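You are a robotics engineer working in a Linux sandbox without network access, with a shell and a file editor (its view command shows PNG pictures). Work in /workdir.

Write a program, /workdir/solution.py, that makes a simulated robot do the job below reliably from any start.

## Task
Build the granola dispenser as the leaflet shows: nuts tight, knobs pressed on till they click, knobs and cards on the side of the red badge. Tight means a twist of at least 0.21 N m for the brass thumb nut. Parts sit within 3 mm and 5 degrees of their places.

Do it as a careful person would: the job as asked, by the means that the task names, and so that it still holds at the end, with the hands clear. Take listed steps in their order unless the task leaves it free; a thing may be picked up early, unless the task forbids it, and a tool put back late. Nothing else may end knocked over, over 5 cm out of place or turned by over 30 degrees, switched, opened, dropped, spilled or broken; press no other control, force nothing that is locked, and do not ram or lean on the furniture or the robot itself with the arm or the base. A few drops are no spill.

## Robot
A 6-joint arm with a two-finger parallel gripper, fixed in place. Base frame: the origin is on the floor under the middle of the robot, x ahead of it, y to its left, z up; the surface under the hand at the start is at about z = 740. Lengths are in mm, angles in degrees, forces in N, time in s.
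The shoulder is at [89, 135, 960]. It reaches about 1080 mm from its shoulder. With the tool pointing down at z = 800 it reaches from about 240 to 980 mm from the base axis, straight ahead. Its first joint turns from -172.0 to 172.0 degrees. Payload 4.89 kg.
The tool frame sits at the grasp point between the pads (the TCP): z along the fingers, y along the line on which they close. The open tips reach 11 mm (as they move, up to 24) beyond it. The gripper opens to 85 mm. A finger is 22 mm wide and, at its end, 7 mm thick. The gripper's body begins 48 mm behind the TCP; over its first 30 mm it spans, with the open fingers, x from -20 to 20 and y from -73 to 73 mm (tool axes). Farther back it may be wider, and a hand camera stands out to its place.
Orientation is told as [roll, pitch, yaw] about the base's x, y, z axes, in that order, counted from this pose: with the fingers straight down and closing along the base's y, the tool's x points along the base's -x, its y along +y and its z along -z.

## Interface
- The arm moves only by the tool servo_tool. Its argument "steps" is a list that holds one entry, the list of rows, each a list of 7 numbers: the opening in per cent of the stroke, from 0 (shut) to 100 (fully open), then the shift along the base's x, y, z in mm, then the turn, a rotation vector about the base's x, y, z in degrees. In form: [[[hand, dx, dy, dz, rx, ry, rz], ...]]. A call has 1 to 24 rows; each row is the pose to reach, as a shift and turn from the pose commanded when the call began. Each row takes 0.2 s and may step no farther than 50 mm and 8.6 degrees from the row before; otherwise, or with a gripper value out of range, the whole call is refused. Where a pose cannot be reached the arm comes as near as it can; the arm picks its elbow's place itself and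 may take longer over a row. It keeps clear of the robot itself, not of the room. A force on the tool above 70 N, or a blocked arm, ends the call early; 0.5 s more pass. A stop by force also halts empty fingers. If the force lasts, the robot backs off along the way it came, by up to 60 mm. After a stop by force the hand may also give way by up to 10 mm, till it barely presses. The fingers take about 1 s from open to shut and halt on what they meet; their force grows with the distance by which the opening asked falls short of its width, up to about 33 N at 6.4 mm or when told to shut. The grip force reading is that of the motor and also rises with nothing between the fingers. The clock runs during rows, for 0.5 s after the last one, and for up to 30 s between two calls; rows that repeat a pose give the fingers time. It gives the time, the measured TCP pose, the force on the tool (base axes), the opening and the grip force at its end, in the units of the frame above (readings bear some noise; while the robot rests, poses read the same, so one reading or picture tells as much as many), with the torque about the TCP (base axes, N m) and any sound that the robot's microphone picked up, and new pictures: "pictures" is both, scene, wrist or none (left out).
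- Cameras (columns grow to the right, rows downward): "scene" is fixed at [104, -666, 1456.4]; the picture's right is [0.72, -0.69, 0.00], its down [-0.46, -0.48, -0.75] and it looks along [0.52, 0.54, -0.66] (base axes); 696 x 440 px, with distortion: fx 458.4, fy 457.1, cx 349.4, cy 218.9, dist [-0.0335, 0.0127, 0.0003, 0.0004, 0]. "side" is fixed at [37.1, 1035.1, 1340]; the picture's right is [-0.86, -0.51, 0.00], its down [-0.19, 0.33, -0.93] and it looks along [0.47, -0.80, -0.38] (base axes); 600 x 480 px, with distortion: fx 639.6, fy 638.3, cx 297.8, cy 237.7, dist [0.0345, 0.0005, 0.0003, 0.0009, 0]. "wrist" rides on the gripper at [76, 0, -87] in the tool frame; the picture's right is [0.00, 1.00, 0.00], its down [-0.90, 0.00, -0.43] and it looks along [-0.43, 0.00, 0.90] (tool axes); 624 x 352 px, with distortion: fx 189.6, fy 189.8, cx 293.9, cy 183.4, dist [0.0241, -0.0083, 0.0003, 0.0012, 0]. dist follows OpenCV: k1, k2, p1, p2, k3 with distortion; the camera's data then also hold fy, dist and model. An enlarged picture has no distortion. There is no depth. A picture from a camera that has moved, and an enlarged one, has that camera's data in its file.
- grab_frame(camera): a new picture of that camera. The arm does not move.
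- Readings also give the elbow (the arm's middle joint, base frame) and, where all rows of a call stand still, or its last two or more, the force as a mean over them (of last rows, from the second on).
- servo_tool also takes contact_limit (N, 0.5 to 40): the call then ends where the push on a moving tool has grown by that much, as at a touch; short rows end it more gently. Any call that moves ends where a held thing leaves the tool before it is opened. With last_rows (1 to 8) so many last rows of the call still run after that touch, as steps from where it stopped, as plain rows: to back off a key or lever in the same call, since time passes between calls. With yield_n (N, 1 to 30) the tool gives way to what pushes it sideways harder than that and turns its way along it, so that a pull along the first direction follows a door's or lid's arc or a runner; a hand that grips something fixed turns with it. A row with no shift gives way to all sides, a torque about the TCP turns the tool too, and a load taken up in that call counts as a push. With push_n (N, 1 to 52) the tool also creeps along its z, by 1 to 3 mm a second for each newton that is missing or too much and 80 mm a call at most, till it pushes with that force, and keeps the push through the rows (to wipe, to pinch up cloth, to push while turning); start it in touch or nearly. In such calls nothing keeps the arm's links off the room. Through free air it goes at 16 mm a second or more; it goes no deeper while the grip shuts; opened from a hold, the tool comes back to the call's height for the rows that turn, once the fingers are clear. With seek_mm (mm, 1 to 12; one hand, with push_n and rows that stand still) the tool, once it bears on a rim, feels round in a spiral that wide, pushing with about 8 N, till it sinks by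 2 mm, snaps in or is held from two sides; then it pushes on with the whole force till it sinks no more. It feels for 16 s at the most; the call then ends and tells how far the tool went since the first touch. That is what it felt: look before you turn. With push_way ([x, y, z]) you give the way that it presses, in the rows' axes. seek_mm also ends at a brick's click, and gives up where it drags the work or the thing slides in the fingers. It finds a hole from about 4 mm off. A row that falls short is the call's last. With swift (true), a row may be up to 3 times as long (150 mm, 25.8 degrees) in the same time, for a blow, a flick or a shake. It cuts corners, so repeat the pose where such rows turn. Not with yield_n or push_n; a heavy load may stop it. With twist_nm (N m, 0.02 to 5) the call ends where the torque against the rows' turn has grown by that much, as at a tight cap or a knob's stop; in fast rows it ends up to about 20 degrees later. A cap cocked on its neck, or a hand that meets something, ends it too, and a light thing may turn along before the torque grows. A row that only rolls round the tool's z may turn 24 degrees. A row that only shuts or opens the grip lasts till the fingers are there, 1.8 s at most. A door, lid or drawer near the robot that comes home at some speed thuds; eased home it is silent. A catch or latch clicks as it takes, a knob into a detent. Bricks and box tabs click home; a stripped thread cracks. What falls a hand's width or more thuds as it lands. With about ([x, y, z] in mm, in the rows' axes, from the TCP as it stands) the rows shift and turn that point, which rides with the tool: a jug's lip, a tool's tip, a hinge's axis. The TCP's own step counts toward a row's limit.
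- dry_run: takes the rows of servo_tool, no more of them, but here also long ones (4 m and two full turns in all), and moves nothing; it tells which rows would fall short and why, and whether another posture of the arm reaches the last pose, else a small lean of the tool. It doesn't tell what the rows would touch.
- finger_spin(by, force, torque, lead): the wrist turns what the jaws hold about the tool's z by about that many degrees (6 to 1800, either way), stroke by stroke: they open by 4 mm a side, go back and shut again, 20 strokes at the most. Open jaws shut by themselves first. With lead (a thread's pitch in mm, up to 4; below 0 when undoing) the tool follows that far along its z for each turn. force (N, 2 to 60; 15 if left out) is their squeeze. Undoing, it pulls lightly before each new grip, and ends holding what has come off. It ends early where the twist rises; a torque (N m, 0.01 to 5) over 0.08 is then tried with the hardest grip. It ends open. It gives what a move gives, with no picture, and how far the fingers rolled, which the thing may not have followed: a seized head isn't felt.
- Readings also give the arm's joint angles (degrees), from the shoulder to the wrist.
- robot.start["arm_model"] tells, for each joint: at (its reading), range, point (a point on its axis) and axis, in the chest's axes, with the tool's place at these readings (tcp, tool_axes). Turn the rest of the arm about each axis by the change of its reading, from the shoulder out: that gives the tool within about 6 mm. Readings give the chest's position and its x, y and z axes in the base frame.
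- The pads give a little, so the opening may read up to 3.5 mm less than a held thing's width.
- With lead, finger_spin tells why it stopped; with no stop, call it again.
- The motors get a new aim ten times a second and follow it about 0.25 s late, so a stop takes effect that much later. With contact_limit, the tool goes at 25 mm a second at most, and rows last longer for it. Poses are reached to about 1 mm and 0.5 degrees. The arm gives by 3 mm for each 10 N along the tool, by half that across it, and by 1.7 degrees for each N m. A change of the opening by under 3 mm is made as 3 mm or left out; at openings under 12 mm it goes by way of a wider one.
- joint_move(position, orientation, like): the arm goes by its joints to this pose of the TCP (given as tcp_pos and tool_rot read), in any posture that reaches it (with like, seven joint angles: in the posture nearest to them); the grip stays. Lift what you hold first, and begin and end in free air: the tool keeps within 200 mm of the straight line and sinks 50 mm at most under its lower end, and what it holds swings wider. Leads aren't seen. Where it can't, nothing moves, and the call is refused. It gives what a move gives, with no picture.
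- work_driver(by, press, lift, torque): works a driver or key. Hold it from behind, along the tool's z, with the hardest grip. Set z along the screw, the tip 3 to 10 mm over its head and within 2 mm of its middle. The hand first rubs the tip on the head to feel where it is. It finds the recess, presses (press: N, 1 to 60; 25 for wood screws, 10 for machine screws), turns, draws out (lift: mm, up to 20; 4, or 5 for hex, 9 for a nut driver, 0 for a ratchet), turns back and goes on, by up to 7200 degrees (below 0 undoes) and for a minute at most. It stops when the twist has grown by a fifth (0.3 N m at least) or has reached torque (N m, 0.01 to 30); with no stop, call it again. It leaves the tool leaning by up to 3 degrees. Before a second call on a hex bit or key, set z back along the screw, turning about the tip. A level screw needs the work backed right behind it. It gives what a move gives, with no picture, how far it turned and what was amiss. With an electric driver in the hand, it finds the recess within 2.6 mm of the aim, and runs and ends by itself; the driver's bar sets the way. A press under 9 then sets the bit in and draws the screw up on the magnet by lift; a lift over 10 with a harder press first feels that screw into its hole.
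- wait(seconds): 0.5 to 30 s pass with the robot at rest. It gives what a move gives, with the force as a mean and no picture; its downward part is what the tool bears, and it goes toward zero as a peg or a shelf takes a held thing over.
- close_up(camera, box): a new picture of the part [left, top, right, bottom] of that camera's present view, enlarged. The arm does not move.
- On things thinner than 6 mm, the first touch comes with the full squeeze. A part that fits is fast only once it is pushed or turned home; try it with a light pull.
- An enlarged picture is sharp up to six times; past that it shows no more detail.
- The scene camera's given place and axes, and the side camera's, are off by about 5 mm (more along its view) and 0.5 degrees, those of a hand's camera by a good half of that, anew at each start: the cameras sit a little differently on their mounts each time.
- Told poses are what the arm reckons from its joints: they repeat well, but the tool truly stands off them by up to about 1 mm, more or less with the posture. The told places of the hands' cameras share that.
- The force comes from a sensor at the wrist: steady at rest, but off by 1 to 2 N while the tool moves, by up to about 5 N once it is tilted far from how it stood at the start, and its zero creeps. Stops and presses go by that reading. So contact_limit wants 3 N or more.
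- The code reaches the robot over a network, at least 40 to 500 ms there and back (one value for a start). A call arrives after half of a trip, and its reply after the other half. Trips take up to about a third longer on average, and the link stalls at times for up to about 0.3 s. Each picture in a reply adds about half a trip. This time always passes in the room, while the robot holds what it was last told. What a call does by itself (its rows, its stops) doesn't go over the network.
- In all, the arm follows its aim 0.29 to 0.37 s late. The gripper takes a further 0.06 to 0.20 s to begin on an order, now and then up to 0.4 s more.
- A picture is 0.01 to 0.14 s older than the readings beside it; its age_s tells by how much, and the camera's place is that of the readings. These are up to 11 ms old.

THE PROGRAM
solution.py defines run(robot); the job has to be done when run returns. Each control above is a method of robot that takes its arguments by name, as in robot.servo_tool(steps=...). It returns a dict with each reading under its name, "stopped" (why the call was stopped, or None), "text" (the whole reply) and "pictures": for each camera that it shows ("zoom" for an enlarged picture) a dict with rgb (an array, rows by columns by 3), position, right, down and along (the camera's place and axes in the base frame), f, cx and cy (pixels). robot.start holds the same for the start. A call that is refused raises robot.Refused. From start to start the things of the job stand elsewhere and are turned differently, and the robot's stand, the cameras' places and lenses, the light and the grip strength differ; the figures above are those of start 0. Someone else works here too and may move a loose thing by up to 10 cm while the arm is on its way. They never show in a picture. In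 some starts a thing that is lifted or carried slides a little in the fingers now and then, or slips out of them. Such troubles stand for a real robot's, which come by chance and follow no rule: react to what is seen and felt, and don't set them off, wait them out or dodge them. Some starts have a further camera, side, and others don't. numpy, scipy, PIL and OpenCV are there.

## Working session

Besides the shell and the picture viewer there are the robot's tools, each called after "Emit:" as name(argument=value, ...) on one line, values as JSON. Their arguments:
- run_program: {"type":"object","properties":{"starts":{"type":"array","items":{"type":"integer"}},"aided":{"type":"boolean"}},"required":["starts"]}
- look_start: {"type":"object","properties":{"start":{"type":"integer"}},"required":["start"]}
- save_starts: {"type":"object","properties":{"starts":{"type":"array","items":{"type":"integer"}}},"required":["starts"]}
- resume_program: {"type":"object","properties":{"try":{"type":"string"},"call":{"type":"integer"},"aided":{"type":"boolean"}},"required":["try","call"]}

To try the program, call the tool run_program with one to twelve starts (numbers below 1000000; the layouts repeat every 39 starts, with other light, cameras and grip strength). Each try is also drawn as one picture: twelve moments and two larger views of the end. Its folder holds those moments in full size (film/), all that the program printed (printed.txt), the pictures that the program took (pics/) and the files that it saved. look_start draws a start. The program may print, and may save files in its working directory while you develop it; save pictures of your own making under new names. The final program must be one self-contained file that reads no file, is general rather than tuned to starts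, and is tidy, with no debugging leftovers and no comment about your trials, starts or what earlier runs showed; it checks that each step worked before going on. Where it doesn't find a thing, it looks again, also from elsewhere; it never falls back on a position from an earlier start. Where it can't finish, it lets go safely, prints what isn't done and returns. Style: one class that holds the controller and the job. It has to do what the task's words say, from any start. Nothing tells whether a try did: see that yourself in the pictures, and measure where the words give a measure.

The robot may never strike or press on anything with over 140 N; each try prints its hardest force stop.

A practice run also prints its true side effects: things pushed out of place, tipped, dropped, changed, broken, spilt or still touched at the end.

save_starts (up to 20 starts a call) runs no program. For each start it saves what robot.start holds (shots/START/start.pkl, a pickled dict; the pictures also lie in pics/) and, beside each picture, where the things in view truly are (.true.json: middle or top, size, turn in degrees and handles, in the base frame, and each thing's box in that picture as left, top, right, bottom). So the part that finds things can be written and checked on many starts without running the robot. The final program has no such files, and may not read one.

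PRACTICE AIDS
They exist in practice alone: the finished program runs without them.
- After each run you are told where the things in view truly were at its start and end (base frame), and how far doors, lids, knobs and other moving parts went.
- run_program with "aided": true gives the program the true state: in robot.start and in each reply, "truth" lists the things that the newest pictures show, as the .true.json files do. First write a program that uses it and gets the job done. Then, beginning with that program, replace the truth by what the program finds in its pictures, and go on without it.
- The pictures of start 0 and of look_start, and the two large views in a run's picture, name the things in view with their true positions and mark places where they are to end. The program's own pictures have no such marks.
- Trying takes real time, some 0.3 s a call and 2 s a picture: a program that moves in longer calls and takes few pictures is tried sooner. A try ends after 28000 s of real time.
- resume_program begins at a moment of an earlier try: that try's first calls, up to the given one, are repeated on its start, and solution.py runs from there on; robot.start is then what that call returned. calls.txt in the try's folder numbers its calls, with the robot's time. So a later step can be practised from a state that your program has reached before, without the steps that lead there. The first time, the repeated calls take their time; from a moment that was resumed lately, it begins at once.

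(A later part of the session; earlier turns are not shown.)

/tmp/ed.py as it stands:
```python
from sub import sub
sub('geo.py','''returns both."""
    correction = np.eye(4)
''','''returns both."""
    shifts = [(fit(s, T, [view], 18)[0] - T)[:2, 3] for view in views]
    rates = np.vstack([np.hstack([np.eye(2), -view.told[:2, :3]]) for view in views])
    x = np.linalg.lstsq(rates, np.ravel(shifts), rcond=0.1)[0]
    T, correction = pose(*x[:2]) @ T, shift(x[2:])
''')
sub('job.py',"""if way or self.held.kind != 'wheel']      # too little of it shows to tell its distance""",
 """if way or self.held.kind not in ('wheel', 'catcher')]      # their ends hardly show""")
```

```bash
cd /workdir/dev; ls; wc -l geo.py parts.py body.py find.py ctl.py job.py; grep -n "def calibrat" *.py; cat replay.py; ls /tmp/ed.py sub.py
```

```text
C0.pkl
DROP_
EXP_drop.py
EXP_flip.py
EXP_press.py
MODE
an.py
bak44
bak45
bak50
bak54
bak61
body.py
build.py
calib0.py
chk.py
col.pkl
col.py
ctl.py
dbg.py
det.py
dims.py
draw.py
e.py
e1.py
e2.py
e3.py
e4.py
e5.py
f2.py
f3.py
fall.py
feas.py
final.py
final_060.py
final_064.py
final_068.py
find.py
found.pkl
ft.py
ft2.py
ft3.py
ft4.py
geo.py
head.txt
hf.py
ih.py
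ih2.py
ih3.py
ih4.py
job.py
kn.py
leaf.py
leaf2.py
lf.py
lf2.py
lg.sh
lg2.sh
load.py
mc.py
mk.sh
models.py
mont.py
parts.py
plan.py
pm.py
pr.py
r1.py
r2.py
r3.py
rect.py
replay.py
sd.py
sh2.py
showsave.py
st.py
sub.py
sv.py
sv31.pkl
t1.py
t10.py
t11.py
t12.py
t13.py
t14.py
t2.py
t20.py
t21.py
t22.py
t3.py
t30.py
t31.py
t32.py
t33.py
t34.py
t35.py
t36.py
t37.py
t38.py
t39.py
t4.py
t40.py
t41.py
t42.py
t43.py
t44.py
t45.py
t46.py
t47.py
t48.py
t49.py
t5.py
t50.py
t51.py
t52.py
t53.py
t54.py
t55.py
t56.py
t57.py
t58.py
t6.py
t7.py
t8.py
t9.py
tri.py
truth.py
unused.py
why.py
world.pkl
   362 geo.py
   204 parts.py
   242 body.py
   329 find.py
   255 ctl.py
   660 job.py
  2052 total
e3.py:27:sub('geo.py',"""def calibration(s, T, views):""",'''def fit_lying(s, T, views, reach=3.0, free=FLAT, swing=3.0):
e3.py:40:def calibration(s, T, views):''')
final_060.py:355:def calibration(s, T, views):
final_060.py:1422:    def calibrate(self):
final_064.py:355:def calibration(s, T, views):
final_064.py:1430:    def calibrate(self):
final_068.py:355:def calibration(s, T, views):
final_068.py:1433:    def calibrate(self):
geo.py:349:def calibration(s, T, views):
job.py:47:    def calibrate(self):
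"""python3 replay.py 064_start284 : rebuilds the state after prepare() from a try's pictures"""
from load import *
solution.log=lambda *a,**k:print(*[str(x).replace('np.float64','')[:150] for x in a]) if a[0]=='calibration' else 0
def replay(run):
    n=run.split('start')[1]; R=Record(start=pickle.load(open('/workdir/shots/%s/start.pkl'%n,'rb')))
    j=DispenserBuilder(R); V=pics(run,j,0,10**6); it=iter(V)
    def scan(sights,points=None):
        out=[]
        for s in sights:
            hand=j.vantage(*s)
            if hand is not None and j.route(j.aim,hand,j.width) is not None:
                v=next(it); assert apart(v.hand,hand)<8,(v.n,fmt(v.hand),fmt(hand)); j.aim=j.hand=hand; j.width=j.opening=0; out.append(v)
        return out
    j.scan=scan; j.prepare(); del j.scan
    d={k:v for k,v in vars(j).items() if k!='robot'}; d['reply']={k:v for k,v in j.reply.items() if k!='pictures'}
    pickle.dump((0,d),open('/workdir/runs/%s/ck_catcher0.pkl'%run,'wb'))
    for t in j.things:
        if t.kind in('stand','leaflet','easel','stranger','catcher'): print(t.kind,fmt(t.T),np.round(t.boxes[0]) if t.kind=='stranger' else '')
if __name__=='__main__': replay(sys.argv[1])
/tmp/ed.py
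sub.py
```

```bash
cd /workdir/dev; cat job.py
```

```text
    # ------------------------------------------------------------ finding the kit

    @property
    def corner(self):
        return np.array([*self.origin, self.table])

    def all(self, name):
        return [thing for thing in self.things if thing.kind == name]

    def sweep(self, aside=0.0):
        """Pictures of the table, row by row, toward where the fixed camera looks or so many degrees aside of that."""
        yaw = self.heading + aside
        rows = [[(x, y, self.table) for y in (range(600, -601, -300), range(-450, 451, 300))[row % 2]]
                for row, x in enumerate(range(340, 1000, 160))]
        return self.scan([(point, 450, yaw) for point in apply(pose(yaw=yaw), sum(rows, []))])

    def map_table(self, views, masks):
        """Lays a plan of cells over the table; returns those that the views show bare."""
        cells = plan_points(np.array([*self.arm.root[:2] - RANGE, self.table]), (int(2 * RANGE / CELL),) * 2)
        bare = seen_bare(views, masks, cells) & (np.linalg.norm(cells - self.arm.root, axis=2) < RANGE)
        top = table_top(bare)
        j, i, wide, long = cv2.boundingRect(np.uint8(grown(top, 40)))
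        self.origin, self.top = cells[i, j, :2], top[i:i + long, j:j + wide]
        return bare[i:i + long, j:j + wide]

    def survey(self, views):
        """Finds the table, the kit's parts, the leaflet and whatever else stands about; returns the parts that it misses."""
        for view in views:
            view.T = view.told @ self.correction
            discount(view, [], self.all('leaflet'))
        masks = bare_masks(views)
        bare = self.map_table(views, masks)
        found = detect(views, {name: count for name, (count, _) in KIT.items()}, self.corner, grown(self.top, 15))
        missing = [name for name, (count, _) in KIT.items() for _ in range(count - sum(t.kind == name for t in found))]
        log('found', [(t.kind, *t.T[:2, 3].round(), round(yaw_of(t.T)), round(t.merit, 2)) for t in found], missing)  # dev
        if 'stand' in missing:
            return missing
        stand = next(thing for thing in found if thing.kind == 'stand')
        found += find_leaflet(bare | ~self.top | covered(found, self.corner, self.top.shape, 4), self.corner, stand.T[:3, 3])
        found += strangers(views, masks, ~(grown(~self.top, 25) | bare | covered(found, self.corner, self.top.shape, 18)), self.corner)
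        found += [thing_of(name, stand.T, doubtful=True) for name in missing]
        self.things = found + [thing_of('card', stand.T, slot=slot, side=side, colour=colour)
                               for slot, side, colour in zip(SLOTS, (-1, 1), (ORANGE, TEAL))]
        self.sort_cards()
        return missing

    def calibrate(self):
        """Learns how the camera truly sits on the hand, and the table's height, by seeing the bridge from all sides."""
        bridge, = self.all('bridge')
        sights = [(0, 0, 380), (0, 30, 270), (0, -25, 270), (90, 0, 270), (170, 0, 270), (0, 0, 250), (-90, 0, 270)]
        views = self.scan([(bridge.T[:3, 3], height, yaw, tilt) for yaw, tilt, height in sights], points_of(bridge))
        if len(views) < 5:
            return False
        T, correction = calibration(bridge.shape, bridge.T, views)
        log('calibration', fmt(T), fmt(correction), np.array([fit(bridge.shape, T, [view], 1.0)[1] for view in views]))  # dev
        if min(fit(bridge.shape, T, [view], 1.0)[1] for view in views) < SURE:
            return False
        self.correction, self.table = correction, T[2, 3]
        return True

    def prepare(self):
        """Surveys the table, roughly to calibrate the camera and then exactly; looks farther aside for what is missing."""
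        views, calibrated = [], False
        for aside in (0, -25, 25, 0):
            views = (views if calibrated else []) + self.sweep(aside)
            calibrated = calibrated or not {'stand', 'bridge'} & {*self.survey(views)} and self.calibrate()
            if calibrated and not self.survey(views):
                break
        if not calibrated:
            raise Impasse('the stand and the bridge are not both to be found')
        self.built['stand', 0], = self.all('stand')

    def locate_stand(self, yaw, reach):
        """Measures the stand by its studs or the nuts on them, each from close above; tells whether they are there."""
        stand, ends = self.built['stand', 0], []
        for side in (-1, 1):
            mark = self.built.get(('nut', side)) or thing_of('stud', stand.T @ pose(side * STUD_X))
            top = apply(stand.T, (side * STUD_X, 0, STUD_TOP))
            if self.measure(mark, self.scan([(top, 140, yaw)], round_about(top, 3 * reach)), reach):
                ends.append(mark.T[:2, 3])
        if len(ends) < 2 or abs(np.linalg.norm(ends[1] - ends[0]) - 2 * STUD_X) > 2:
            return False
        log('   studs apart', np.linalg.norm(ends[1] - ends[0]))  # dev
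        before, stand.T = stand.T, pose(*np.mean(ends, axis=0), self.table, np.degrees(np.arctan2(*(ends[1] - ends[0])[::-1])))
        self.built |= {('stud', side): thing_of('stud', stand.T @ pose(side * STUD_X)) for side in (-1, 1)}
        if max(apart(before @ pose(x), stand.T @ pose(x)) for x in (-STUD_X, STUD_X)) > 1.2:
            log('   stand moved', fmt(inverse(before) @ stand.T))  # dev
            for name, side, on, place in STEPS:
                if (name, side) in self.built:
                    settle_in(self.built[name, side], self.support(on, side).T @ place)
        return True

    def support(self, name, side):
        return self.built.get((name, side)) or self.built[name, 0]

    def sort_cards(self):
        """Keeps the cards that are still in the holder with it."""
        holder, = self.all('holder')
        cards = [card for card in self.all('card') if card.slot is not None]
        holder.shape = holder_shape([card.slot for card in cards])
        for card in cards:
            card.T = holder.T @ card.slot

    # ------------------------------------------------------------ finding what has been moved or has fallen

    def sightings(self, thing, views, centre, radius, levels, hunches=()):
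        """Where the views may show the thing within radius of centre, its lowest point so high above the table."""
        low, high = (np.clip((centre[:2] + side * radius - self.origin) / CELL, 0, self.top.shape).astype(int) for side in (-1, 1))
        corner, known = self.corner + (*CELL * low, levels[0]), [t for t in self.others(thing) if t.shape]
        table = (grown(self.top, 15) & ~covered(self.all('easel'), self.corner, self.top.shape, 0))[low[0]:high[0], low[1]:high[1]]
        if not table.size or len(views) < 2:
            return []
        allowed = np.array([table & (level < 8 or covered(known, corner, table.shape, 30, self.table + level - 12))
                            for level in levels])
        allowed = allowed[:max(1, allowed.any((1, 2)).sum())]
        twins, distinct = [other for other in known if other.kind == thing.kind], []
        for option in lying(thing, [discount(view, known, self.all('leaflet')) for view in views], corner, allowed, self.table, hunches):
            if all(np.linalg.norm(middle_of(thing.shape, option.T) - middle_of(thing.shape, other.T)) > 22 for other in twins + distinct):
                distinct.append(option)
        for o in distinct[:3]: log('   sighting', thing.kind, radius, levels, middle_of(thing.shape, o.T), 'tilt %.0f share %.2f colour %.2f merit %.1f' % (tilt_of(o.T), o.share, o.colour, o.merit))  # dev
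        return distinct

    def guesses(self, thing, views, likely):
        """Where a lost thing may be: in one of these likely poses, near by, on something else, or anywhere."""
        last = thing.T
        yield from (T for T in likely if apart(T, last) < 70)
        for radius, levels in ((280, range(0, 16, LAYER)), (130, range(16, 290, LAYER)), (2000, range(0, 4, LAYER))):
            options = self.sightings(thing, views if radius < 2000 else self.sweep(), last[:3, 3], radius, levels)
            yield from (option.T for option in options[:3] if option.merit > 0.5)

    def confirm(self, thing, guess, least=0.64):
        """Looks closely at a guess from several sides; tells whether the thing is there and notes how it lies."""
        middle, size = middle_of(thing.shape, guess), np.linalg.norm(np.ptp(corners_of(thing.shape), axis=0)) / 2
        level = max(0, int(corners_of(thing.shape, guess)[:, 2].min() - self.table) - 8)
        views = self.scan([(middle, 170 + size, yaw, tilt) for yaw, tilt in ((90, 22), (0, 0), (0, 28), (-90, 22))],
                          round_about(middle, size + 25))
        options = self.sightings(thing, views, middle, 30, range(level, level + 28, LAYER), [guess @ pose(yaw=yaw) for yaw in FOUR])
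        if options: log('   confirm', thing.kind, len(views), fmt(options[0].T), keep=(thing.shape, views[len(views) // 2], options[0].T))  # dev
        best = options and options[0]
        if not best or best.share + best.colour / 4 < least or best.colour < 0.25 or best.merit < 3:
            return False
        thing.T, thing.doubtful = right_way_up(thing.kind, best.T, views, self.table), False
        self.things = [t for t in self.things if t.kind != 'stranger' or apart(t.T, thing.T) > 30]
        if thing.kind == 'card' and in_place(thing, self.all('holder')[0].T @ SLOTS[thing.side > 0]):
            thing.slot = SLOTS[thing.side > 0]
        self.sort_cards()
        return True

    def follow_neighbours(self, thing, views):
        """Finds the loose parts near a lost thing that the views don't show in their places any more."""
        moved = []
        for other in self.others():
            seeing = showing(views, other.T[:3, 3])
            if other.kind in KIT and other.kind != 'stand' and not other.built and len(seeing) > 1 and apart(other.T, thing.T) < 220:
                score = fit_lying(other.shape, other.T, [self.screen(view, other) for view in seeing])[1]
                if score < 0.33: log('   neighbour', other.kind, round(score, 2))  # dev
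                moved += [other] * bool(score < 0.33)
        for other in moved:
            other.doubtful = True
        for other in moved:
            if not any(self.confirm(other, guess) for guess in self.guesses(other, views, [other.T])):
                other.doubtful = False

    def look_for(self, thing):
        """Finds a thing that isn't where it was thought to be, looking again from elsewhere if need be."""
        log('look for', thing.kind, fmt(thing.T))  # dev
        last = np.array([*thing.T[:2, 3], self.table])
        for height, yaw, least in ((380, 0, 0.64), (270, 90, 0.58), (320, -90, 0.54)):
            views = self.scan([(last + (x, y * way, 0), height, yaw) for x, way in ((-140, 1), (0, -1), (140, 1)) for y in (-90, 90)])
            self.follow_neighbours(thing, views)
            if any(self.confirm(thing, guess, least) for guess in self.guesses(thing, views, thing.likely)):
                return
        raise Impasse(f'the {thing.kind} is not to be found')

    # ------------------------------------------------------------ choosing holds

    def comfort(self, hand, exact, rough, width, boxes):
        """A cost for standing at these shifts from a pose, which grows as things come near; infinite if it can't be done."""
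        rooms, joints = [], []
        for rank, step in enumerate([*exact, *rough]):
            T = drawn_in(self.arm, shift(step) @ hand, 60 * (rank >= len(exact)))
            rooms.append(self.room(T, width, boxes))
            if rooms[-1] is None or min(rooms[-1]) < 0:
                return np.inf
            joints.append(posture(self.arm, T).joints)
        return np.maximum(0, (3, 10, 25) - np.min(rooms, axis=0)) @ (2, 1, 1) + max(0, 28 - np.min(joints, 0)[2]) / 3 + abs(joints[0][5]) / 50

    def choose(self, part, holds, goals, out, depth):
        """The best of these holds with the best of its goals, which the part slides into against out; None if none will do."""
        boxes, best, least = self.obstacles(part), None, np.inf
        above = out * (depth + 30)
        for hold in sorted(holds, key=lambda hold: hold.cost):
            cost = hold.cost
            if cost < least - 1 and part is not self.held:
                pick, rough = part.T @ hold.meet, [hold.come * 30, hold.come * 60, hold.come * hold.hover, Z * 12, Z * 12 + hold.come * 30]
                cost += self.comfort(pick, (0 * Z, hold.come * hold.near), rough, hold.way.opening, boxes)
                cost += 30 * sum(np.linalg.norm((pick - T)[:3, 3]) < 10 and abs(pick[:3, 1] @ T[:3, 1]) > 0.9 for T in self.blocked)
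            for goal, more in goals(hold) if cost < least - 1 else ():
                put = goal @ hold.grasp
                total = cost + more + tilt_of(put) / 10
                if total < least - 1:
                    total += self.comfort(put, (0 * Z, out * (depth + 4)), (above, (*above[:2], 70)), hold.way.opening - 2, boxes)
                    if total < least:
                        best, least = Record(**vars(hold), goal=goal, total=total), total
        return best

    def plan_building(self, part, home):
        """A plan to take the part straight to its place; of fallen parts only cards and knobs can have one."""
        if part.kind == 'card' and part.slot is None or part.kind == 'knob' and tilt_of(part.T) > UPRIGHT:
            holds = lying_holds(part)
        else:
            leans = {'nut': (0,), 'knob': (45, 40, 50, 35, 55, 30, 60, -45)}.get(part.kind, LEANS + STEEP_LEANS * part.parked)
            holds = standing_holds(part, leans) if tilt_of(part.T) < UPRIGHT else []
        return self.choose(part, holds, lambda hold: seats(part, home, hold.grasp), home[:3, 2], KINDS[part.kind].depth)

    def roominess(self, part, *shunned):
        """How well each cell of the table suits the part: roomy, in easy reach, away from the stand and these things."""
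        cells, size = plan_points(self.corner, self.top.shape), abs(part_balls(part.kind)[:, :2]).max()
        free = np.pad(self.top & ~covered(self.others(part), self.corner, self.top.shape, 0), 1)
        return (np.minimum(CELL * cv2.distanceTransform(np.uint8(free), cv2.DIST_L2, 3)[1:-1, 1:-1], 60 + 2 * size)
                - np.maximum(0, abs(np.linalg.norm((cells - self.arm.root)[..., :2], axis=2) - 560) - 130) / 3
                - sum(np.maximum(0, 330 - np.linalg.norm(cells - t.T[:3, 3], axis=2)) / 4 for t in (*self.all('stand'), *shunned)))

    def plan_parking(self, part, holds, *shunned):
        """A plan to set the part down on a roomy spot of the table, as nearly upright as may be."""
        cells, places = plan_points(self.corner, self.top.shape), []
        merit = self.roominess(part, *shunned) - np.linalg.norm(cells - part.T[:3, 3], axis=2) / 30
        for _ in range(3):
            places.append(cells.reshape(-1, 3)[merit.argmax()])
            merit[np.linalg.norm(cells - places[-1], axis=2) < 60] = -np.inf
< truncated lines 231-375 >
...view = self.look_at(part, support)
        self.keep_hold(view)
        if not measured:
            self.measure(support, [view])
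        back = shift(support.T[:3, 1] * 4 * (part.kind == 'lid'))
        self.line(back @ shift(out * (depth + 30)) @ support.T @ place @ part.grasp, 15)
        self.feel(back @ shift(out * (depth + 4)) @ support.T @ place @ part.grasp)
        self.keep_hold(self.look_at(part))
        return support.T @ place

    def offset_from(self, home):
        """Where the held part is, in the frame of its pose when home."""
        return (inverse(home) @ self.hand @ inverse(self.held.grasp))[:3, 3]

    def lower(self, home, spread):
        """Feels the held part's way in, following slopes and trying round where it meets a rim; tells whether it is in."""
        part, out = self.held, home[:3, 2]
        depth = KINDS[part.kind].depth
        past = {'card': -0.5, 'knob': 7}.get(part.kind, 2.5)
        enough = {'card': 12, 'knob': 7}.get(part.kind, np.clip(0.3 * depth, 1.3, 3.5))
        clear = depth + 3
        for probe in SLIT_PROBES if part.kind == 'card' else spread * PROBES:
            self.line(home @ shift(probe + Z * clear) @ part.grasp, 3)
            free = self.force
            for _ in range(4):
                self.feel(home @ shift(probe - Z * past) @ part.grasp)
                log('   short', self.offset_from(home), (self.force - free) @ home[:3, :3])  # dev
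                if self.offset_from(home)[2] < enough:
                    return True
                push = (self.force - free) @ home[:3, :3] * (1, 1, 0)
                if np.linalg.norm(push) < 1.2:
                    break
                probe = probe + 0.5 * unit(push)
                self.servo([shift(home[:3, :3] @ unit(push) * 0.5) @ self.aim])
            clear = min(clear, self.offset_from(home)[2] + 3 + 3 * (part.kind == 'knob'))
            self.feel(shift(out * 3) @ self.aim, 10)
        return False

    def bring_home(self, support, place):
        for spread in (1.2, 2.4, 1.6):
            home = self.line_up(support, place)
            if self.lower(home, spread):
                return home
            self.feel(home @ pose(z=KINDS[self.held.kind].depth + 10) @ self.held.grasp, 10)
        raise Trouble(f'the {self.held.kind} does not go in')

    def let_go(self, out=Z):
        part, self.held = self.held, None
        part.T, part.shape = self.hand @ inverse(part.grasp), KINDS[part.kind].shape
        self.set_opening(self.plan.way.opening)
        self.feel(shift(out * 25) @ self.aim, 6)
        self.line(shift(Z * 45) @ self.aim)

    def put_down(self, goal):
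        """Sets the held part down on the table in this pose; from a tilted one it topples and has to be found again."""
        part = self.held
        self.travel(shift(Z * 45) @ goal @ part.grasp)
        self.keep_hold(self.look_at(part))
        self.line(shift(Z * 40) @ goal @ part.grasp)
        self.feel(shift(Z * -6) @ goal @ part.grasp, 3)
        part.doubtful, part.likely = part.doubtful or tilt_of(goal) > UPRIGHT or part.kind in ('card', 'hopper'), ()
        self.let_go(Z if tilt_of(goal) < UPRIGHT else self.hand[:3, 2])
        if not part.doubtful:
            part.T = pose(*part.T[:2, 3], self.table, yaw_of(part.T))

    def drag(self, part, start, step):
        """Draws the part over the table under the finger tips; it then has to be found again."""
        log('DRAG', part.kind, fmt(start), step)  # dev
        self.travel(shift(Z * 40) @ start, 0)
        push = max(1, 4 + self.force[2])
        self.feel(shift(Z * -10) @ start, 3)
        shares = np.clip(np.arange(-5, 19) / 18, 0, 1)
        self.servo([shift(step * share) @ self.aim for share in shares], push_n=push, push_way=[0, 0, -1])
        self.aim = self.hand.copy()
        log('   dragged', fmt(self.hand), self.force)  # dev
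        part.T, part.doubtful, part.parked, part.likely = shift((self.hand - start)[:3, 3] * (1, 1, 0)) @ part.T, True, False, ()
        self.feel(shift(Z * 45) @ self.aim, 12)

    def seat(self, support, place):
        """Lowers the held part into its place, nudges it toward the bay's axis so that plays don't add up, and lets go."""
        part, home, stand = self.held, self.bring_home(support, place), self.built['stand', 0].T
        if part.kind in ('housing', 'seal', 'hopper', 'lid'):
            x, y = (inverse(stand) @ home)[:2, 3]
            nudge = np.clip(0.7 * np.array([np.sign(x) * BAY_X - x, -y, 0]), -1.5, 1.5)
            log('   nudge', nudge)  # dev
            self.feel(shift(stand[:3, :3] @ nudge) @ self.aim, 3)
        holding = self.aim.copy()
        self.let_go()
        if part.kind == 'seal':
            self.press_down(home)
        elif part.kind == 'card':
            self.straighten(part, holding)

    def straighten(self, card, holding):
        """Stands a card that has tipped over in its pocket upright, by pinching it again with the hand as it was."""
        above = self.aim.copy()
        for _ in range(2):
            shifts = top_edge(card, self.look_at(card))
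            log('   top edge', shifts)  # dev
            if not shifts or 0 in shifts:
                return
            if not self.feel(holding):
                self.set_opening(0)
                self.set_opening(self.plan.way.opening)
            self.feel(above, 6)

    def press_down(self, home):
        """Presses the seal home, with the finger tips on the two walls that its soft grip may have left standing high."""
        tips = max((home @ pose(z=10, yaw=yaw) @ hand_on(self.plan.way, 0) for yaw in (90, -90)),
                   key=lambda hand: hand[:3, 0] @ pose(yaw=self.heading)[:3, 0])
        self.travel(shift(Z * 15) @ tips, 44)
        self.feel(shift(Z * -8) @ tips, 14)
        log('   pressed', (self.hand - tips)[:3, 3], self.force)  # dev
        self.line(shift(Z * 60) @ tips)

    def screw_on(self, support, place):
        """Sets the held nut on its stud and turns it tight."""
        nut, home, turned = self.held, self.bring_home(support, place), 0
        self.held = None
        for by, torque in TIGHTENING:
            turned += self.spin(by=by, torque=torque, lead=PITCH)
            tight = 'torque' in (self.reply['stopped'] or '')
            if tight:
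                break
            self.feel(home @ pose(z=-min(NUT_TRAVEL, PITCH * turned / 360)) @ self.plan.grasp, 10)
        if tight and turned > 1500:
            self.line(shift(Z * 70) @ self.aim)
            return
        if tight:
            self.spin(by=-(turned + 300), lead=-PITCH)
            self.set_opening(self.plan.way.opening)
        nut.T, nut.doubtful = home, True
        self.line(shift(Z * 70) @ self.aim)
        raise Trouble('the nut did not run down its thread')

    def spin(self, **how):
        """Turns what is between the fingers; returns how far they rolled."""
        reply = self.note(self.robot.finger_spin(force=20, **how))
        log('   spin', self.hand[:3, 3], reply['fingers rolled'], reply['stopped'], reply['moment'])  # dev
        self.aim, self.opening = self.hand.copy(), max(self.width, 36)
        return reply['fingers rolled']

    def press_on(self, support, place):
        """Presses the held knob on its spindle till it clicks, and draws the wheel back to the middle of its play."""
        home = self.bring_home(support, place)
        for limit in (4, 6, 8, 10, None):
            if 'snap' in self.reply['text']:
                break
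            if limit is None:
                self.feel(home @ pose(z=KNOB_DEPTH + 10) @ self.held.grasp, 15)
                raise Trouble('the knob did not click')
            self.feel(home @ pose(z=-7) @ self.held.grasp, limit)
            log('   short', self.offset_from(home), self.force)  # dev
        self.feel(shift(home[:3, 2] * WHEEL_PLAY / 2) @ self.aim, 5)
        self.shaken = True
        log('   back', self.offset_from(home), self.force)  # dev
        self.let_go(self.hand[:3, 2])

    def locate(self, support, plan):
        """Measures a support that is hard to see past a held part, while the hand is still empty."""
        yaw = yaw_of(plan.goal @ plan.grasp)
        if support.kind == 'stand':
            if not self.locate_stand(yaw, 4):
                support.doubtful = True
                raise Trouble('the stand is not where it was')
        elif support.kind in ('housing', 'hopper'):
            top = apply(support.T, Z * support.boxes[0][3])
            views = self.scan([(top, 150, yaw + more) for more in (-60, 60, 0)], points_of(support))
            self.measure(support, views, 2.5, least=FAINT)
        elif support.kind == 'wheel':
            self.travel(plan.goal @ pose(z=KNOB_DEPTH + 4) @ plan.grasp, plan.way.opening)
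            self.measure(support, [self.look_at(support)], 2.5, (0, 2))
            self.line(shift(Z * 40) @ self.aim @ pose(z=25))

    def sits(self, part):
        """Whether a new picture shows the part where it has just been put."""
        home, view = part.T, self.look_at(part)
        if part.kind == 'card' and top_edge(part, view):
            return True
        return self.measure(part, [view]) and (part.kind != 'catcher' or in_place(part, home))

    def fit_in(self, part, plan, support, place):
        """Takes the part as planned, builds it in at that place on its support and makes sure that it is there."""
        spot, fasten = inverse(support.T) @ plan.goal, {'nut': self.screw_on, 'knob': self.press_on}.get(part.kind)
        self.locate(support, plan)
        self.take(part, plan)
        (fasten or self.seat)(support, spot)
        settle_in(part, support.T @ place)
        if not fasten and not self.sits(part):
            part.shape, part.built, part.doubtful = KINDS[part.kind].shape, False, True
            raise Trouble(f'the {part.kind} is not seen in its place')

    # ------------------------------------------------------------ the job

    def tidy_up(self):
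        """Puts down what is still in the hand after some trouble, finds what is missing and sees to the stand's place."""
        if self.held:
            self.keep_hold(self.look_at(self.held))
            plan = self.plan_parking(self.held, [Record(way=self.plan.way, grasp=self.held.grasp, cost=0)])
            if plan is None:
                raise Trouble(f'no room to put the {self.held.kind} down')
            self.put_down(plan.goal)
        for thing in self.things:
            if thing.doubtful:
                self.look_for(thing)
        if self.shaken and ('bridge', 0) in self.built:
            self.locate_stand(self.heading, 14)
        self.shaken = False

    def plan_without(self, part, home, things):
        """A plan to build the part in or else to stand it up in the open, as it would be with these things gone."""
        kept, self.things = self.things, [t for t in self.things if not any(t is gone for gone in things)]
        ready = part.parked and abs(tilt_of(part.T) - 90 * (part.kind == 'knob')) < UPRIGHT
        plan = self.plan_building(part, home) or (None if ready else self.plan_parking(part, lying_holds(part)))
        self.things = kept
        return plan

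    def make_way(self, part, home):
        """Stands the part up where there is room to take it, or moves a loose part out of the way, or drags it out."""
        loose = [t for t in self.others(part) if t.kind in KIT and KINDS[t.kind].pinches and not t.built]
        loose.sort(key=lambda thing: min(apart(thing.T, part.T), apart(thing.T, home)))
        thing, plan = part, self.plan_without(part, home, [])
        if plan is None:
            needed = loose[:5] if self.plan_without(part, home, loose[:5]) else []
            for spare in needed[::-1]:
                fewer = [t for t in needed if t is not spare]
                needed = fewer if self.plan_without(part, home, fewer) else needed
            thing, plan = next(((t, plan) for t in needed for plan in [self.plan_parking(t, lying_holds(t), part, t)] if plan), (part, None))
        if plan:
            thing.parked = True
            self.take(thing, plan)
            return self.put_down(plan.goal)
        plan = next(filter(None, (self.plan_dragging(part, nearer) for nearer in (8, 20, 30))), None)
        if plan is None:
            raise Impasse(f'the {part.kind} is out of reach')
        return self.drag(part, *plan)

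    def step(self, name, side, on, place):
        """Does one step of the leaflet, or what is needed before it can be done."""
        support, stand = self.support(on, side), self.built['stand', 0]
        home = support.T @ place
        parts = sorted((part for part in self.all(name) if not part.built and part.side != -side or not side),
                       key=lambda part: -side * (inverse(stand.T) @ part.T)[0, 3])
        parts = [part for part in parts if part.likely or tilt_of(part.T) > UPRIGHT] or parts
        part = parts[0]
        if name in ('nut', 'knob') or not in_place(part, home):
            part, plan = next(((part, plan) for part in parts for plan in [self.plan_building(part, home)] if plan), (part, None))
            if plan is None:
                return self.make_way(part, home)
            self.fit_in(part, plan, support, place)
        else:
            settle_in(part, home)
        self.built[name, side] = part

    def build(self):
        """Goes through the leaflet, trying each step again after trouble."""
        for name, side, on, place in STEPS:
            if (name, side) not in self.built: checkpoint(self, name, side)  # dev
            for _ in range(ATTEMPTS):
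                if (name, side) not in self.built:
                    try:
                        self.tidy_up()
                        self.step(name, side, on, place)
                    except Trouble as trouble:
                        log('TROUBLE', trouble); checkpoint(self, 'tr', CALLS[0], 0)  # dev
                        print(f'While fitting the {name}: {trouble}.')
                        self.shaken = True
            if (name, side) not in self.built:
                raise Impasse(f'the {name} could not be fitted')

    def withdraw(self):
        """Lets go of anything still held, after setting it on what is below, and takes the hand away."""
        if self.held:
            while not self.feel(shift(Z * -40) @ self.aim) and self.aim[2, 3] > self.table:
                continue
            self.let_go()
        self.travel(pose(*self.arm.root[:2], self.table, self.heading) @ pose(450, 0, 480))

    def run(self):
        for stage in (lambda: (self.prepare(), self.build()), self.withdraw):
            try:
                stage()
            except (Trouble, Impasse, self.robot.Refused) as trouble:
                print(f'Stopped: {trouble}.')
        undone = [f'{SIDES[side]}{name}' for name, side, _, _ in STEPS if (name, side) not in self.built]
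        print('Not done: ' + ', '.join(undone) + '.' if undone else 'The dispenser is built.')
```

```bash
cd /workdir/dev; sed -n 225,362p geo.py
```

```text
    found = cv2.remap(image, grid, None, cv2.INTER_LINEAR, borderMode=cv2.BORDER_REPLICATE)
    return found.reshape(pixels.shape[:-1] + image.shape[2:])


# ---------------------------------------------------------------- fitting a shape to pictures

def edge_evidence(s, T, view, reach, length=10.0):
    """For each visible piece of edge: where the picture shows edges across it, within reach (mm)."""
    back = inverse(T)
    pieces = apply(T, visible_pieces(s, apply(back, view.T[:3, 3]), apply(back, view.blockers), length))
    ends = project(view, pieces)
    span = np.linalg.norm(ends[:, 1] - ends[:, 0], axis=1)
    keep = inside(view, ends).all(1) & (span > 1.5)
    if view.taken is not None and len(ends):
        keep &= sample(view.taken, ends.mean(1)) == 0
    pieces, ends, span = pieces[keep], ends[keep], span[keep]
    if not len(pieces):
        return None
    middle = pieces.mean(1)
    across = unit(ends[:, 1] - ends[:, 0]) @ np.array([[0, 1], [-1, 0]])
    here = project(view, middle)
    gain = np.stack([((project(view, middle + 0.1 * e) - here) * across).sum(1) / 0.1 for e in (X, Y, Z)], 1)
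    scale = np.linalg.norm(gain, axis=1)
    half = int(np.ceil(reach * np.median(scale) / 0.5)) + 4
    steps = np.arange(-half, half + 1) * 0.5
    count = int(np.clip(np.median(span) / 1.5, 4, 14))
    along = ends[:, :1] + (ends[:, 1:] - ends[:, :1]) * ((np.arange(count) + 0.5) / count)[:, None]
    profile = sample(view.tone, along[:, :, None] + across[:, None, None] * steps[:, None]).mean(1)
    change = profile[:, 2:] - profile[:, :-2]
    grey = change.mean(2, keepdims=True)
    slope = np.sqrt(grey[..., 0] ** 2 + 3 * ((change - grey) ** 2).mean(2))
    before, at, after = slope[:, :-2], slope[:, 1:-1], slope[:, 2:]
    peak = np.where((at >= before) & (at > after), at, 0)
    place = steps[2:-2] + 0.25 * (before - after) / np.minimum(before - 2 * at + after, -1e-6)
    best = np.argsort(-peak, axis=1)[:, :int(4 + reach)]
    peak, place = np.take_along_axis(peak, best, 1), np.take_along_axis(place, best, 1)
    floor = 0.8 + 3 * np.percentile(slope, 25)
    strength = peak ** 2 / (peak ** 2 + floor ** 2 + 0.04 * peak[:, :1] ** 2)
    return Record(points=middle, normal=gain / scale[:, None], offset=np.where(peak > 0, place, 0) / scale[:, None],
                  strength=strength, weight=np.minimum(np.linalg.norm(pieces[:, 1] - pieces[:, 0], axis=1) / 8, 1) ** 0.5,
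                  pixel=1 / scale)


def twist_rates(evidence, T):
    """How far each piece moves across itself for each mm and degree of a twist of the frame T."""
    normal = evidence.normal @ T[:3, :3]
    return np.hstack([normal, np.radians(np.cross(apply(inverse(T), evidence.points), normal))])


def stacked(found):
    width = max(e.offset.shape[1] for e in found)
    wide = {key: np.vstack([np.pad(getattr(e, key), ((0, 0), (0, width - e.offset.shape[1]))) for e in found])
            for key in ('offset', 'strength')}
    return Record(**wide, **{key: np.concatenate([getattr(e, key) for e in found])
                             for key in ('points', 'normal', 'weight', 'pixel')})


def agreement(evidence, moved, blur):
    """How well each piece, moved across itself so far, lies on an edge, and that edge's offset."""
    width = np.hypot(blur, 0.6 * evidence.pixel)[:, None]
    match = evidence.strength * np.exp(-0.5 * ((evidence.offset - moved[..., None]) / width) ** 2)
    best = match.argmax(-1)
    return match.max(-1), evidence.offset[np.arange(len(width)), best]


def settle(evidence, rates, start, spread, blurs):
    """Weighted least squares on the nearest edges; spread is the expected size of each unknown."""
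    x = np.array(start, float)
    for blur in blurs:
        for _ in range(4):
            match, offset = agreement(evidence, rates @ x, blur)
            w = match * evidence.weight / (0.3 ** 2 + evidence.pixel ** 2)
            x = np.linalg.solve((rates.T * w) @ rates + np.diag(1 / np.square(spread)), (rates.T * w) @ offset)
    return x, np.average(agreement(evidence, rates @ x, 0.35)[0], weights=evidence.weight)


FLAT = (0, 1, 5)


def fit(s, T, views, reach=3.0, free=FLAT, swing=3.0):
    """The pose near T (within about reach mm and swing degrees, in the free ways) that suits the views best.

    Returns the pose and the share of the visible edges that the pictures bear out."""
    free, score = list(free), 0.0
    radius = np.linalg.norm(s.edges[..., :2], axis=-1).max()
    while True:
        limits = np.array([reach] * 3 + [swing] * 3)[free]
        scope = reach + (np.radians(swing) * radius * 0.7 if max(free) > 2 else 0)
        found = [e for e in (edge_evidence(s, T, v, 1.2 * scope + 0.5) for v in views) if e]
        if sum(len(e.points) for e in found) < 4:
            return T, 0.0
        evidence = stacked(found)
        rates = twist_rates(evidence, T)[:, free]
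        last = reach <= 1.0
        count = {1: 81, 2: 13, 3: 7}.get(len(free), 5)
        blur = max(0.4, scope / max(5, count - 2))
        if last or len(free) > 4:
            x, score = settle(evidence, rates, 0 * limits, limits * 3, (blur * 1.5, blur, 0.3 if last else blur / 2))
        else:
            grid = np.array(list(itertools.product(np.linspace(-1, 1, count), repeat=len(free)))) * limits
            totals = agreement(evidence, grid @ rates.T, blur)[0] @ evidence.weight
            x, score = max((settle(evidence, rates, grid[i], limits * 3, (blur, blur / 2, 0.3))
                            for i in np.argsort(-totals)[:6]), key=lambda result: result[1])
        twist = np.zeros(6)
        twist[free] = x
        T = twisted(T, twist)
        if last:
            return T, score
        reach, swing = (1.0, min(swing, np.degrees(1 / radius))) if reach <= 4 else (reach / 3, swing / 2.5)


def fit_lying(s, T, views, reach=3.0, free=FLAT, swing=3.0):
    """As fit, but in level axes through the shape's middle."""
    frame = shift(middle_of(s, T))
    moved, score = fit(placed(s, inverse(frame) @ T), frame, views, reach, free, swing)
    return moved @ inverse(frame) @ T, score


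def proof(s, T, views):
    """How much of the shape's edge the views bear out in this pose, less a part of what they don't."""
    found = [e for e in (edge_evidence(s, T, view, 1.5) for view in views) if e]
    return sum((agreement(e, np.zeros(len(e.points)), 0.35)[0] - 0.3) @ e.weight for e in found) / len(views)


def calibration(s, T, views):
    """Fits the shape's pose and the camera's place on the hand together; returns both."""
    shifts = [(fit(s, T, [view], 18)[0] - T)[:2, 3] for view in views]
    rates = np.vstack([np.hstack([np.eye(2), -view.told[:2, :3]]) for view in views])
    x = np.linalg.lstsq(rates, np.ravel(shifts), rcond=0.1)[0]
    T, correction = pose(*x[:2]) @ T, shift(x[2:])
    for reach, blurs in ((9, (4, 3, 2)), (6, (3, 2, 1)), (3, (1, 0.6, 0.4)), (1.5, (0.5, 0.3)), (1.5, (0.4, 0.3))):
        for view in views:
            view.T = view.told @ correction
        found = [(e, view) for view in views for e in [edge_evidence(s, T, view, reach)] if e]
        rates = np.vstack([np.hstack([twist_rates(e, T), -twist_rates(e, view.T)]) for e, view in found])
        x, _ = settle(stacked([e for e, _ in found]), rates, np.zeros(12), (10, 10, 10, 1, 1, 5, 5, 5, 5, 1, 1, 1), blurs)
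        T, correction = twisted(T, x[:6]), twisted(correction, x[6:])
    return T, correction
```

```bash
cd /workdir/dev; sed -n 231,378p job.py; cat t58.py
```

```text
        boxes = self.obstacles(part)

        def goals(hold):
            return ((T, cost) for T, cost in parkings(part, places, hold) if gaps(moved_balls(T, part_balls(part.kind)), boxes).min() > 8)
        return self.choose(part, holds, goals, Z, 0)

    def plan_dragging(self, part, nearer):
        """Where to put the shut tips on a part that can't be taken, so much nearer than its middle, and where to draw it."""
        boxes, merit, points = self.obstacles(part), self.roominess(part), apply(part.T, surface_of(part.kind))
        balls, middle = np.pad(points[::1 + len(points) // 300], ((0, 0), (0, 1))), middle_of(part.shape, part.T)
        near = middle + nearer * unit(self.arm.root - middle)
        top = min(points[points[:, 2] > points[:, 2].max() - 2], key=lambda point: np.linalg.norm(point - near))
        hands = [hand for hand in touches(self.arm, top) if self.comfort(hand, (0 * Z,), (Z * 40,), 0, boxes) < np.inf]
        least, best, most = min(gaps(balls, boxes).min() - 1.5, 6), None, 20

        def merit_at(point):
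            return merit[tuple(np.clip((point[:2] - self.origin) / CELL, 0, np.array(merit.shape) - 1).astype(int))]

        for way in (pose(yaw=yaw)[:3, 0] for yaw in range(0, 360, 20)):
            steps = list(itertools.takewhile(lambda step: gaps(moved_balls(shift(step), balls), boxes).min() > least,
                                             np.arange(15, 121, 15)[:, None] * way))
            for count, hand in itertools.product(range(len(steps), 1, -2), hands):
                start, gain = shift(-4 * way) @ hand, merit_at(middle + steps[count - 1]) - merit_at(middle) + 15 * hand[2, 2]
                if gain > most:
                    gain -= self.comfort(start, [0 * Z] + steps[:count], (Z * 40, steps[count - 1] + Z * 40), 0, boxes) / 3
                    best, most = ((start, steps[count - 1]), gain) if gain > most else (best, most)
        return best

    # ------------------------------------------------------------ picking up

    def sighted(self, thing, afar):
        """Corrects the thing's place from a new picture; tells whether it is there and faces as was thought."""
        view = self.look_at(thing)
        if not self.measure(thing, [view], 7 if afar else 2.5):
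            return False
        self.sort_cards()
        if thing.kind in ('catcher', 'bridge') and tilt_of(thing.T) < UPRIGHT:      # they look much the same when pushed lengthwise
            log('   lengthwise', apart(thing.T, fit(thing.shape, thing.T, [view], 60, (0,))[0]))  # dev
            return apart(thing.T, fit(thing.shape, thing.T, [view], 60, (0,))[0]) < 4
        if afar and thing.kind == 'hopper' and tilt_of(thing.T) < UPRIGHT:
            before, thing.T = thing.T, facing('hopper', thing.T, [view])[0]
            return abs(wrap(yaw_of(thing.T) - yaw_of(before))) < 45
        return True

    def take(self, part, plan):
        """Takes the part up as planned."""
        log('TAKE', part.kind, fmt(part.T), 'lean %.0f -> %.0f' % (tilt_of(part.T @ plan.grasp), tilt_of(plan.goal @ plan.grasp)), 'to tilt %.0f' % tilt_of(plan.goal), plan.goal[:2, 3], 'cost %.1f' % plan.total, 'PARK' * part.parked, 'width', plan.way.width, 't', self.reply['t'])  # dev
        self.plan, mark = plan, part if part.slot is None else self.all('holder')[0]

        def off(distance):
            return shift(plan.come * distance) @ part.T @ plan.meet

        self.blocked.append(off(0))         # unless this hold works, another one is tried next
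        self.travel(off(plan.hover), plan.way.opening)
        if self.sighted(mark, afar=True):
            self.line(off(plan.hover))
            if not self.feel(off(plan.near), 5) and self.sighted(mark, afar=False):
                self.line(off(plan.near))
                if not self.feel(off(0), 5) and self.grip(part, plan.way):
                    self.blocked.pop()
                    self.feel(shift(Z * (KINDS[part.kind].depth * (part.kind == 'card') + 12)) @ self.aim, 15)
                    self.line(shift(plan.come * 30) @ self.aim, 12)
                    return
            self.set_opening(plan.way.opening)
            self.line(shift(plan.come * (plan.hover - (self.aim - off(0))[:3, 3] @ plan.come)) @ self.aim)
        mark.doubtful, mark.parked, mark.likely = True, False, ()
        raise Trouble(f'the {part.kind} could not be picked up')

    def grip(self, part, way):
        """Shuts the fingers on the part and notes how it sits in them; tells whether they have it."""
        card, squeezed = part.kind == 'card', part.kind == 'seal' and way.width > 20
        if card and way.width > 20 and self.feel(shift(Z * -4) @ self.aim, 3):
            self.line(shift(Z * 0.9) @ self.aim)
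        self.set_opening(way.width - 7 if squeezed else 0)
        log('   grip', self.width, self.reply['finger_force'], self.force)  # dev
        if not -3.6 < self.width - way.width + 6 * squeezed < 1.6 or self.width < EMPTY:
            return False
        if squeezed:
            part.shape = placed(part.shape, way.T @ np.diag([1, self.width / way.width, 1, 1]) @ inverse(way.T))
        turned = self.plan.meet @ inverse(self.plan.grasp)
        part.T = part.T @ turned
        view = self.look_at(part)
        free = (1,) if part.slot is not None else (1, 5) if part.kind == 'catcher' else None
        self.measure(part, [view], 2.5 + abs(yaw_of(turned)) / 8, free)
        part.likely, part.slot = [self.plan.goal] * (part.kind != 'knob') + [part.T] * card, None
        part.grasp, part.width, self.held = inverse(part.T) @ view.hand, self.width, part
        log('   grasp off plan', fmt(inverse(self.plan.grasp) @ part.grasp))  # dev
        part.look, part.clarity = self.seen_in_hand(view, inverse(part.grasp))
        if tilt_of(view.hand) > 20 and part.clarity > 0.7 and part.kind in ('chute', 'housing', 'seal', 'lid'):
            part.grasp = inverse(part.look)         # a slanting view depends too much on the table's height
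        self.sort_cards()
        return True

    def seen_in_hand(self, view, guess, reach=1.5, free=(0, 1, 2, 4, 5)):
        """The held part's pose in the hand's frame as this view shows it, and how well it shows it."""
        free = [way for way in free if way or self.held.kind not in ('wheel', 'catcher')]      # their ends hardly show
        pads = pose(z=8 - tip_reach(self.width)) @ turn(Y * np.degrees(np.arctan2(guess[0, 2], guess[2, 2])))
        form = placed(self.held.shape, inverse(pads) @ guess)
        view.blockers = apply(view.hand, view.fingers)
        moved, score = fit(form, view.hand @ pads, [view], reach, free, 1.5 * reach)
        seen = inverse(view.hand) @ moved @ inverse(pads) @ guess
        log('   in hand', fmt(inverse(view.hand @ pads) @ moved), round(score, 2), keep=(self.held.shape, view, view.hand @ seen))  # dev
        return seen, score

    def follow_slide(self, view):
        """Notes where the held part has slid to if that suits the view clearly better; returns how well it is seen."""
        part = self.held
        fixed = (1,) if part.kind == 'lid' else (1, 5)      # the pads fix these ways; a lid can turn on its round handle
        seen, score = part.look, self.seen_in_hand(view, part.look, free=fixed)[1]
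        for free in (None, (0, 2, 4), (0, 2, 5)):
            if not free or score < max(SURE, part.clarity - 0.08):
                other, better = self.seen_in_hand(view, self.seen_in_hand(view, part.look, 9, free)[0] if free else part.look)
                across = np.linalg.norm((inverse(part.look) @ other @ part.grasp)[:2, 3] - part.grasp[:2, 3])
                if better > score + 0.04 + 0.05 * np.sqrt(across):
                    seen, score = other, better
        if score >= SURE - 0.1:
            part.grasp, part.look = part.grasp @ part.look @ inverse(seen), seen
        return score

    def keep_hold(self, view):
        """Makes sure that the held part is still in the fingers, and follows it if it has slid there."""
        part = self.held
        if part.doubtful and self.width > EMPTY:
            return
        there = abs(self.width - part.width) < 1.5
        if there and not (part.kind == 'card' and part.width < 20):
            there = self.follow_slide(view) >= SURE + 0.1 or part.kind != 'seal'
        part.T = view.hand @ inverse(part.grasp)
        if not there:
            part.doubtful, part.parked, part.shape = True, False, KINDS[part.kind].shape
            self.set_opening(0)
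            self.held = part if self.width > EMPTY else None
            raise Trouble(f'the {part.kind} slipped {"in" if self.held else "out of"} the fingers')

    # ------------------------------------------------------------ putting down

    def line_up(self, support, place):
        """Brings the held part to 4 mm before its way in; returns its pose when home."""
        part, out = self.held, (support.T @ place)[:3, 2]
        depth, measured = KINDS[part.kind].depth, support.kind in ('stand', 'housing', 'hopper', 'wheel')
        over = shift(out * (depth + 30)) @ support.T @ place @ part.grasp
        aside = shift(unit(over[:3, 0] * (1, 1, 0)) * 45) @ over
        room = self.room(aside, self.width, self.obstacles(), moved_balls(inverse(part.grasp), part_balls(part.kind)))
        self.travel(aside if not measured and room and min(room) > 8 else over)
        view = self.look_at(part, support)
        self.keep_hold(view)
        if not measured:
            self.measure(support, [view])
from load import *
from multiprocessing import Pool
j=load('068_start287/ck_catcher0.pkl')
def one(run):
    A=pics(run,j,0,140); n=next(i for i,v in enumerate(A) if v.T[2,3]<1150); S=A[:n]; V=[v for v in A[n:n+7] if v.f[0]<700 and np.linalg.norm((v.T-A[n].T)[:2,3])<125 and not 995<v.T[2,3]<1000]
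    s=KINDS['bridge'].shape; T0=max((fit(s,pose(*V[0].T[:2,3],740,y),[V[0]],12,FLAT,8) for y in (80,90,100,35,45)),key=lambda r:r[1])[0]; out=[]
    stand=max((fit(stand_shape(),pose(*(T0@pose(x,y))[:2,3],740,round(yaw_of(T0)/45)*45+w),[V[0]],20,FLAT,1) for x in(-35,0,35) for y,w in((-130,180),(130,0))),key=lambda r:r[1])[0]
    for extra,d in ((0,(0,0)),(0,(6,-6)),(0,(-6,-6)),(4,(0,0))):
        W=V+showing(S,T0[:3,3],extra)
        for v in W: v.T=v.told
        T,c=calibration(s,pose(*d)@T0,W); sc=min(fit(s,T,[v],1.0)[1] for v in V)
        for v in S: v.T=v.told@c
        e=np.median([wrap(yaw_of(fit(stand_shape(),stand,[v],9)[0]),45) for v in showing(S,stand[:3,3])])
        out.append((sc,e,T[2,3]-740,*c[:2,3]))
    return run,len(V),np.array(out)
if __name__=='__main__':
    with Pool(2) as p: R=p.map(one,[d[14:] for d in sorted(glob.glob('/workdir/runs/06[48]_*')+glob.glob('/workdir/runs/070_*'))])
    for r,n,o in R: print(r[:3],r[-3:],n,o[:,0],o[:,1],o[[0,3],2])
    O=np.array([o for _,_,o in R]); print(np.sqrt((O**2).mean(0)))
```

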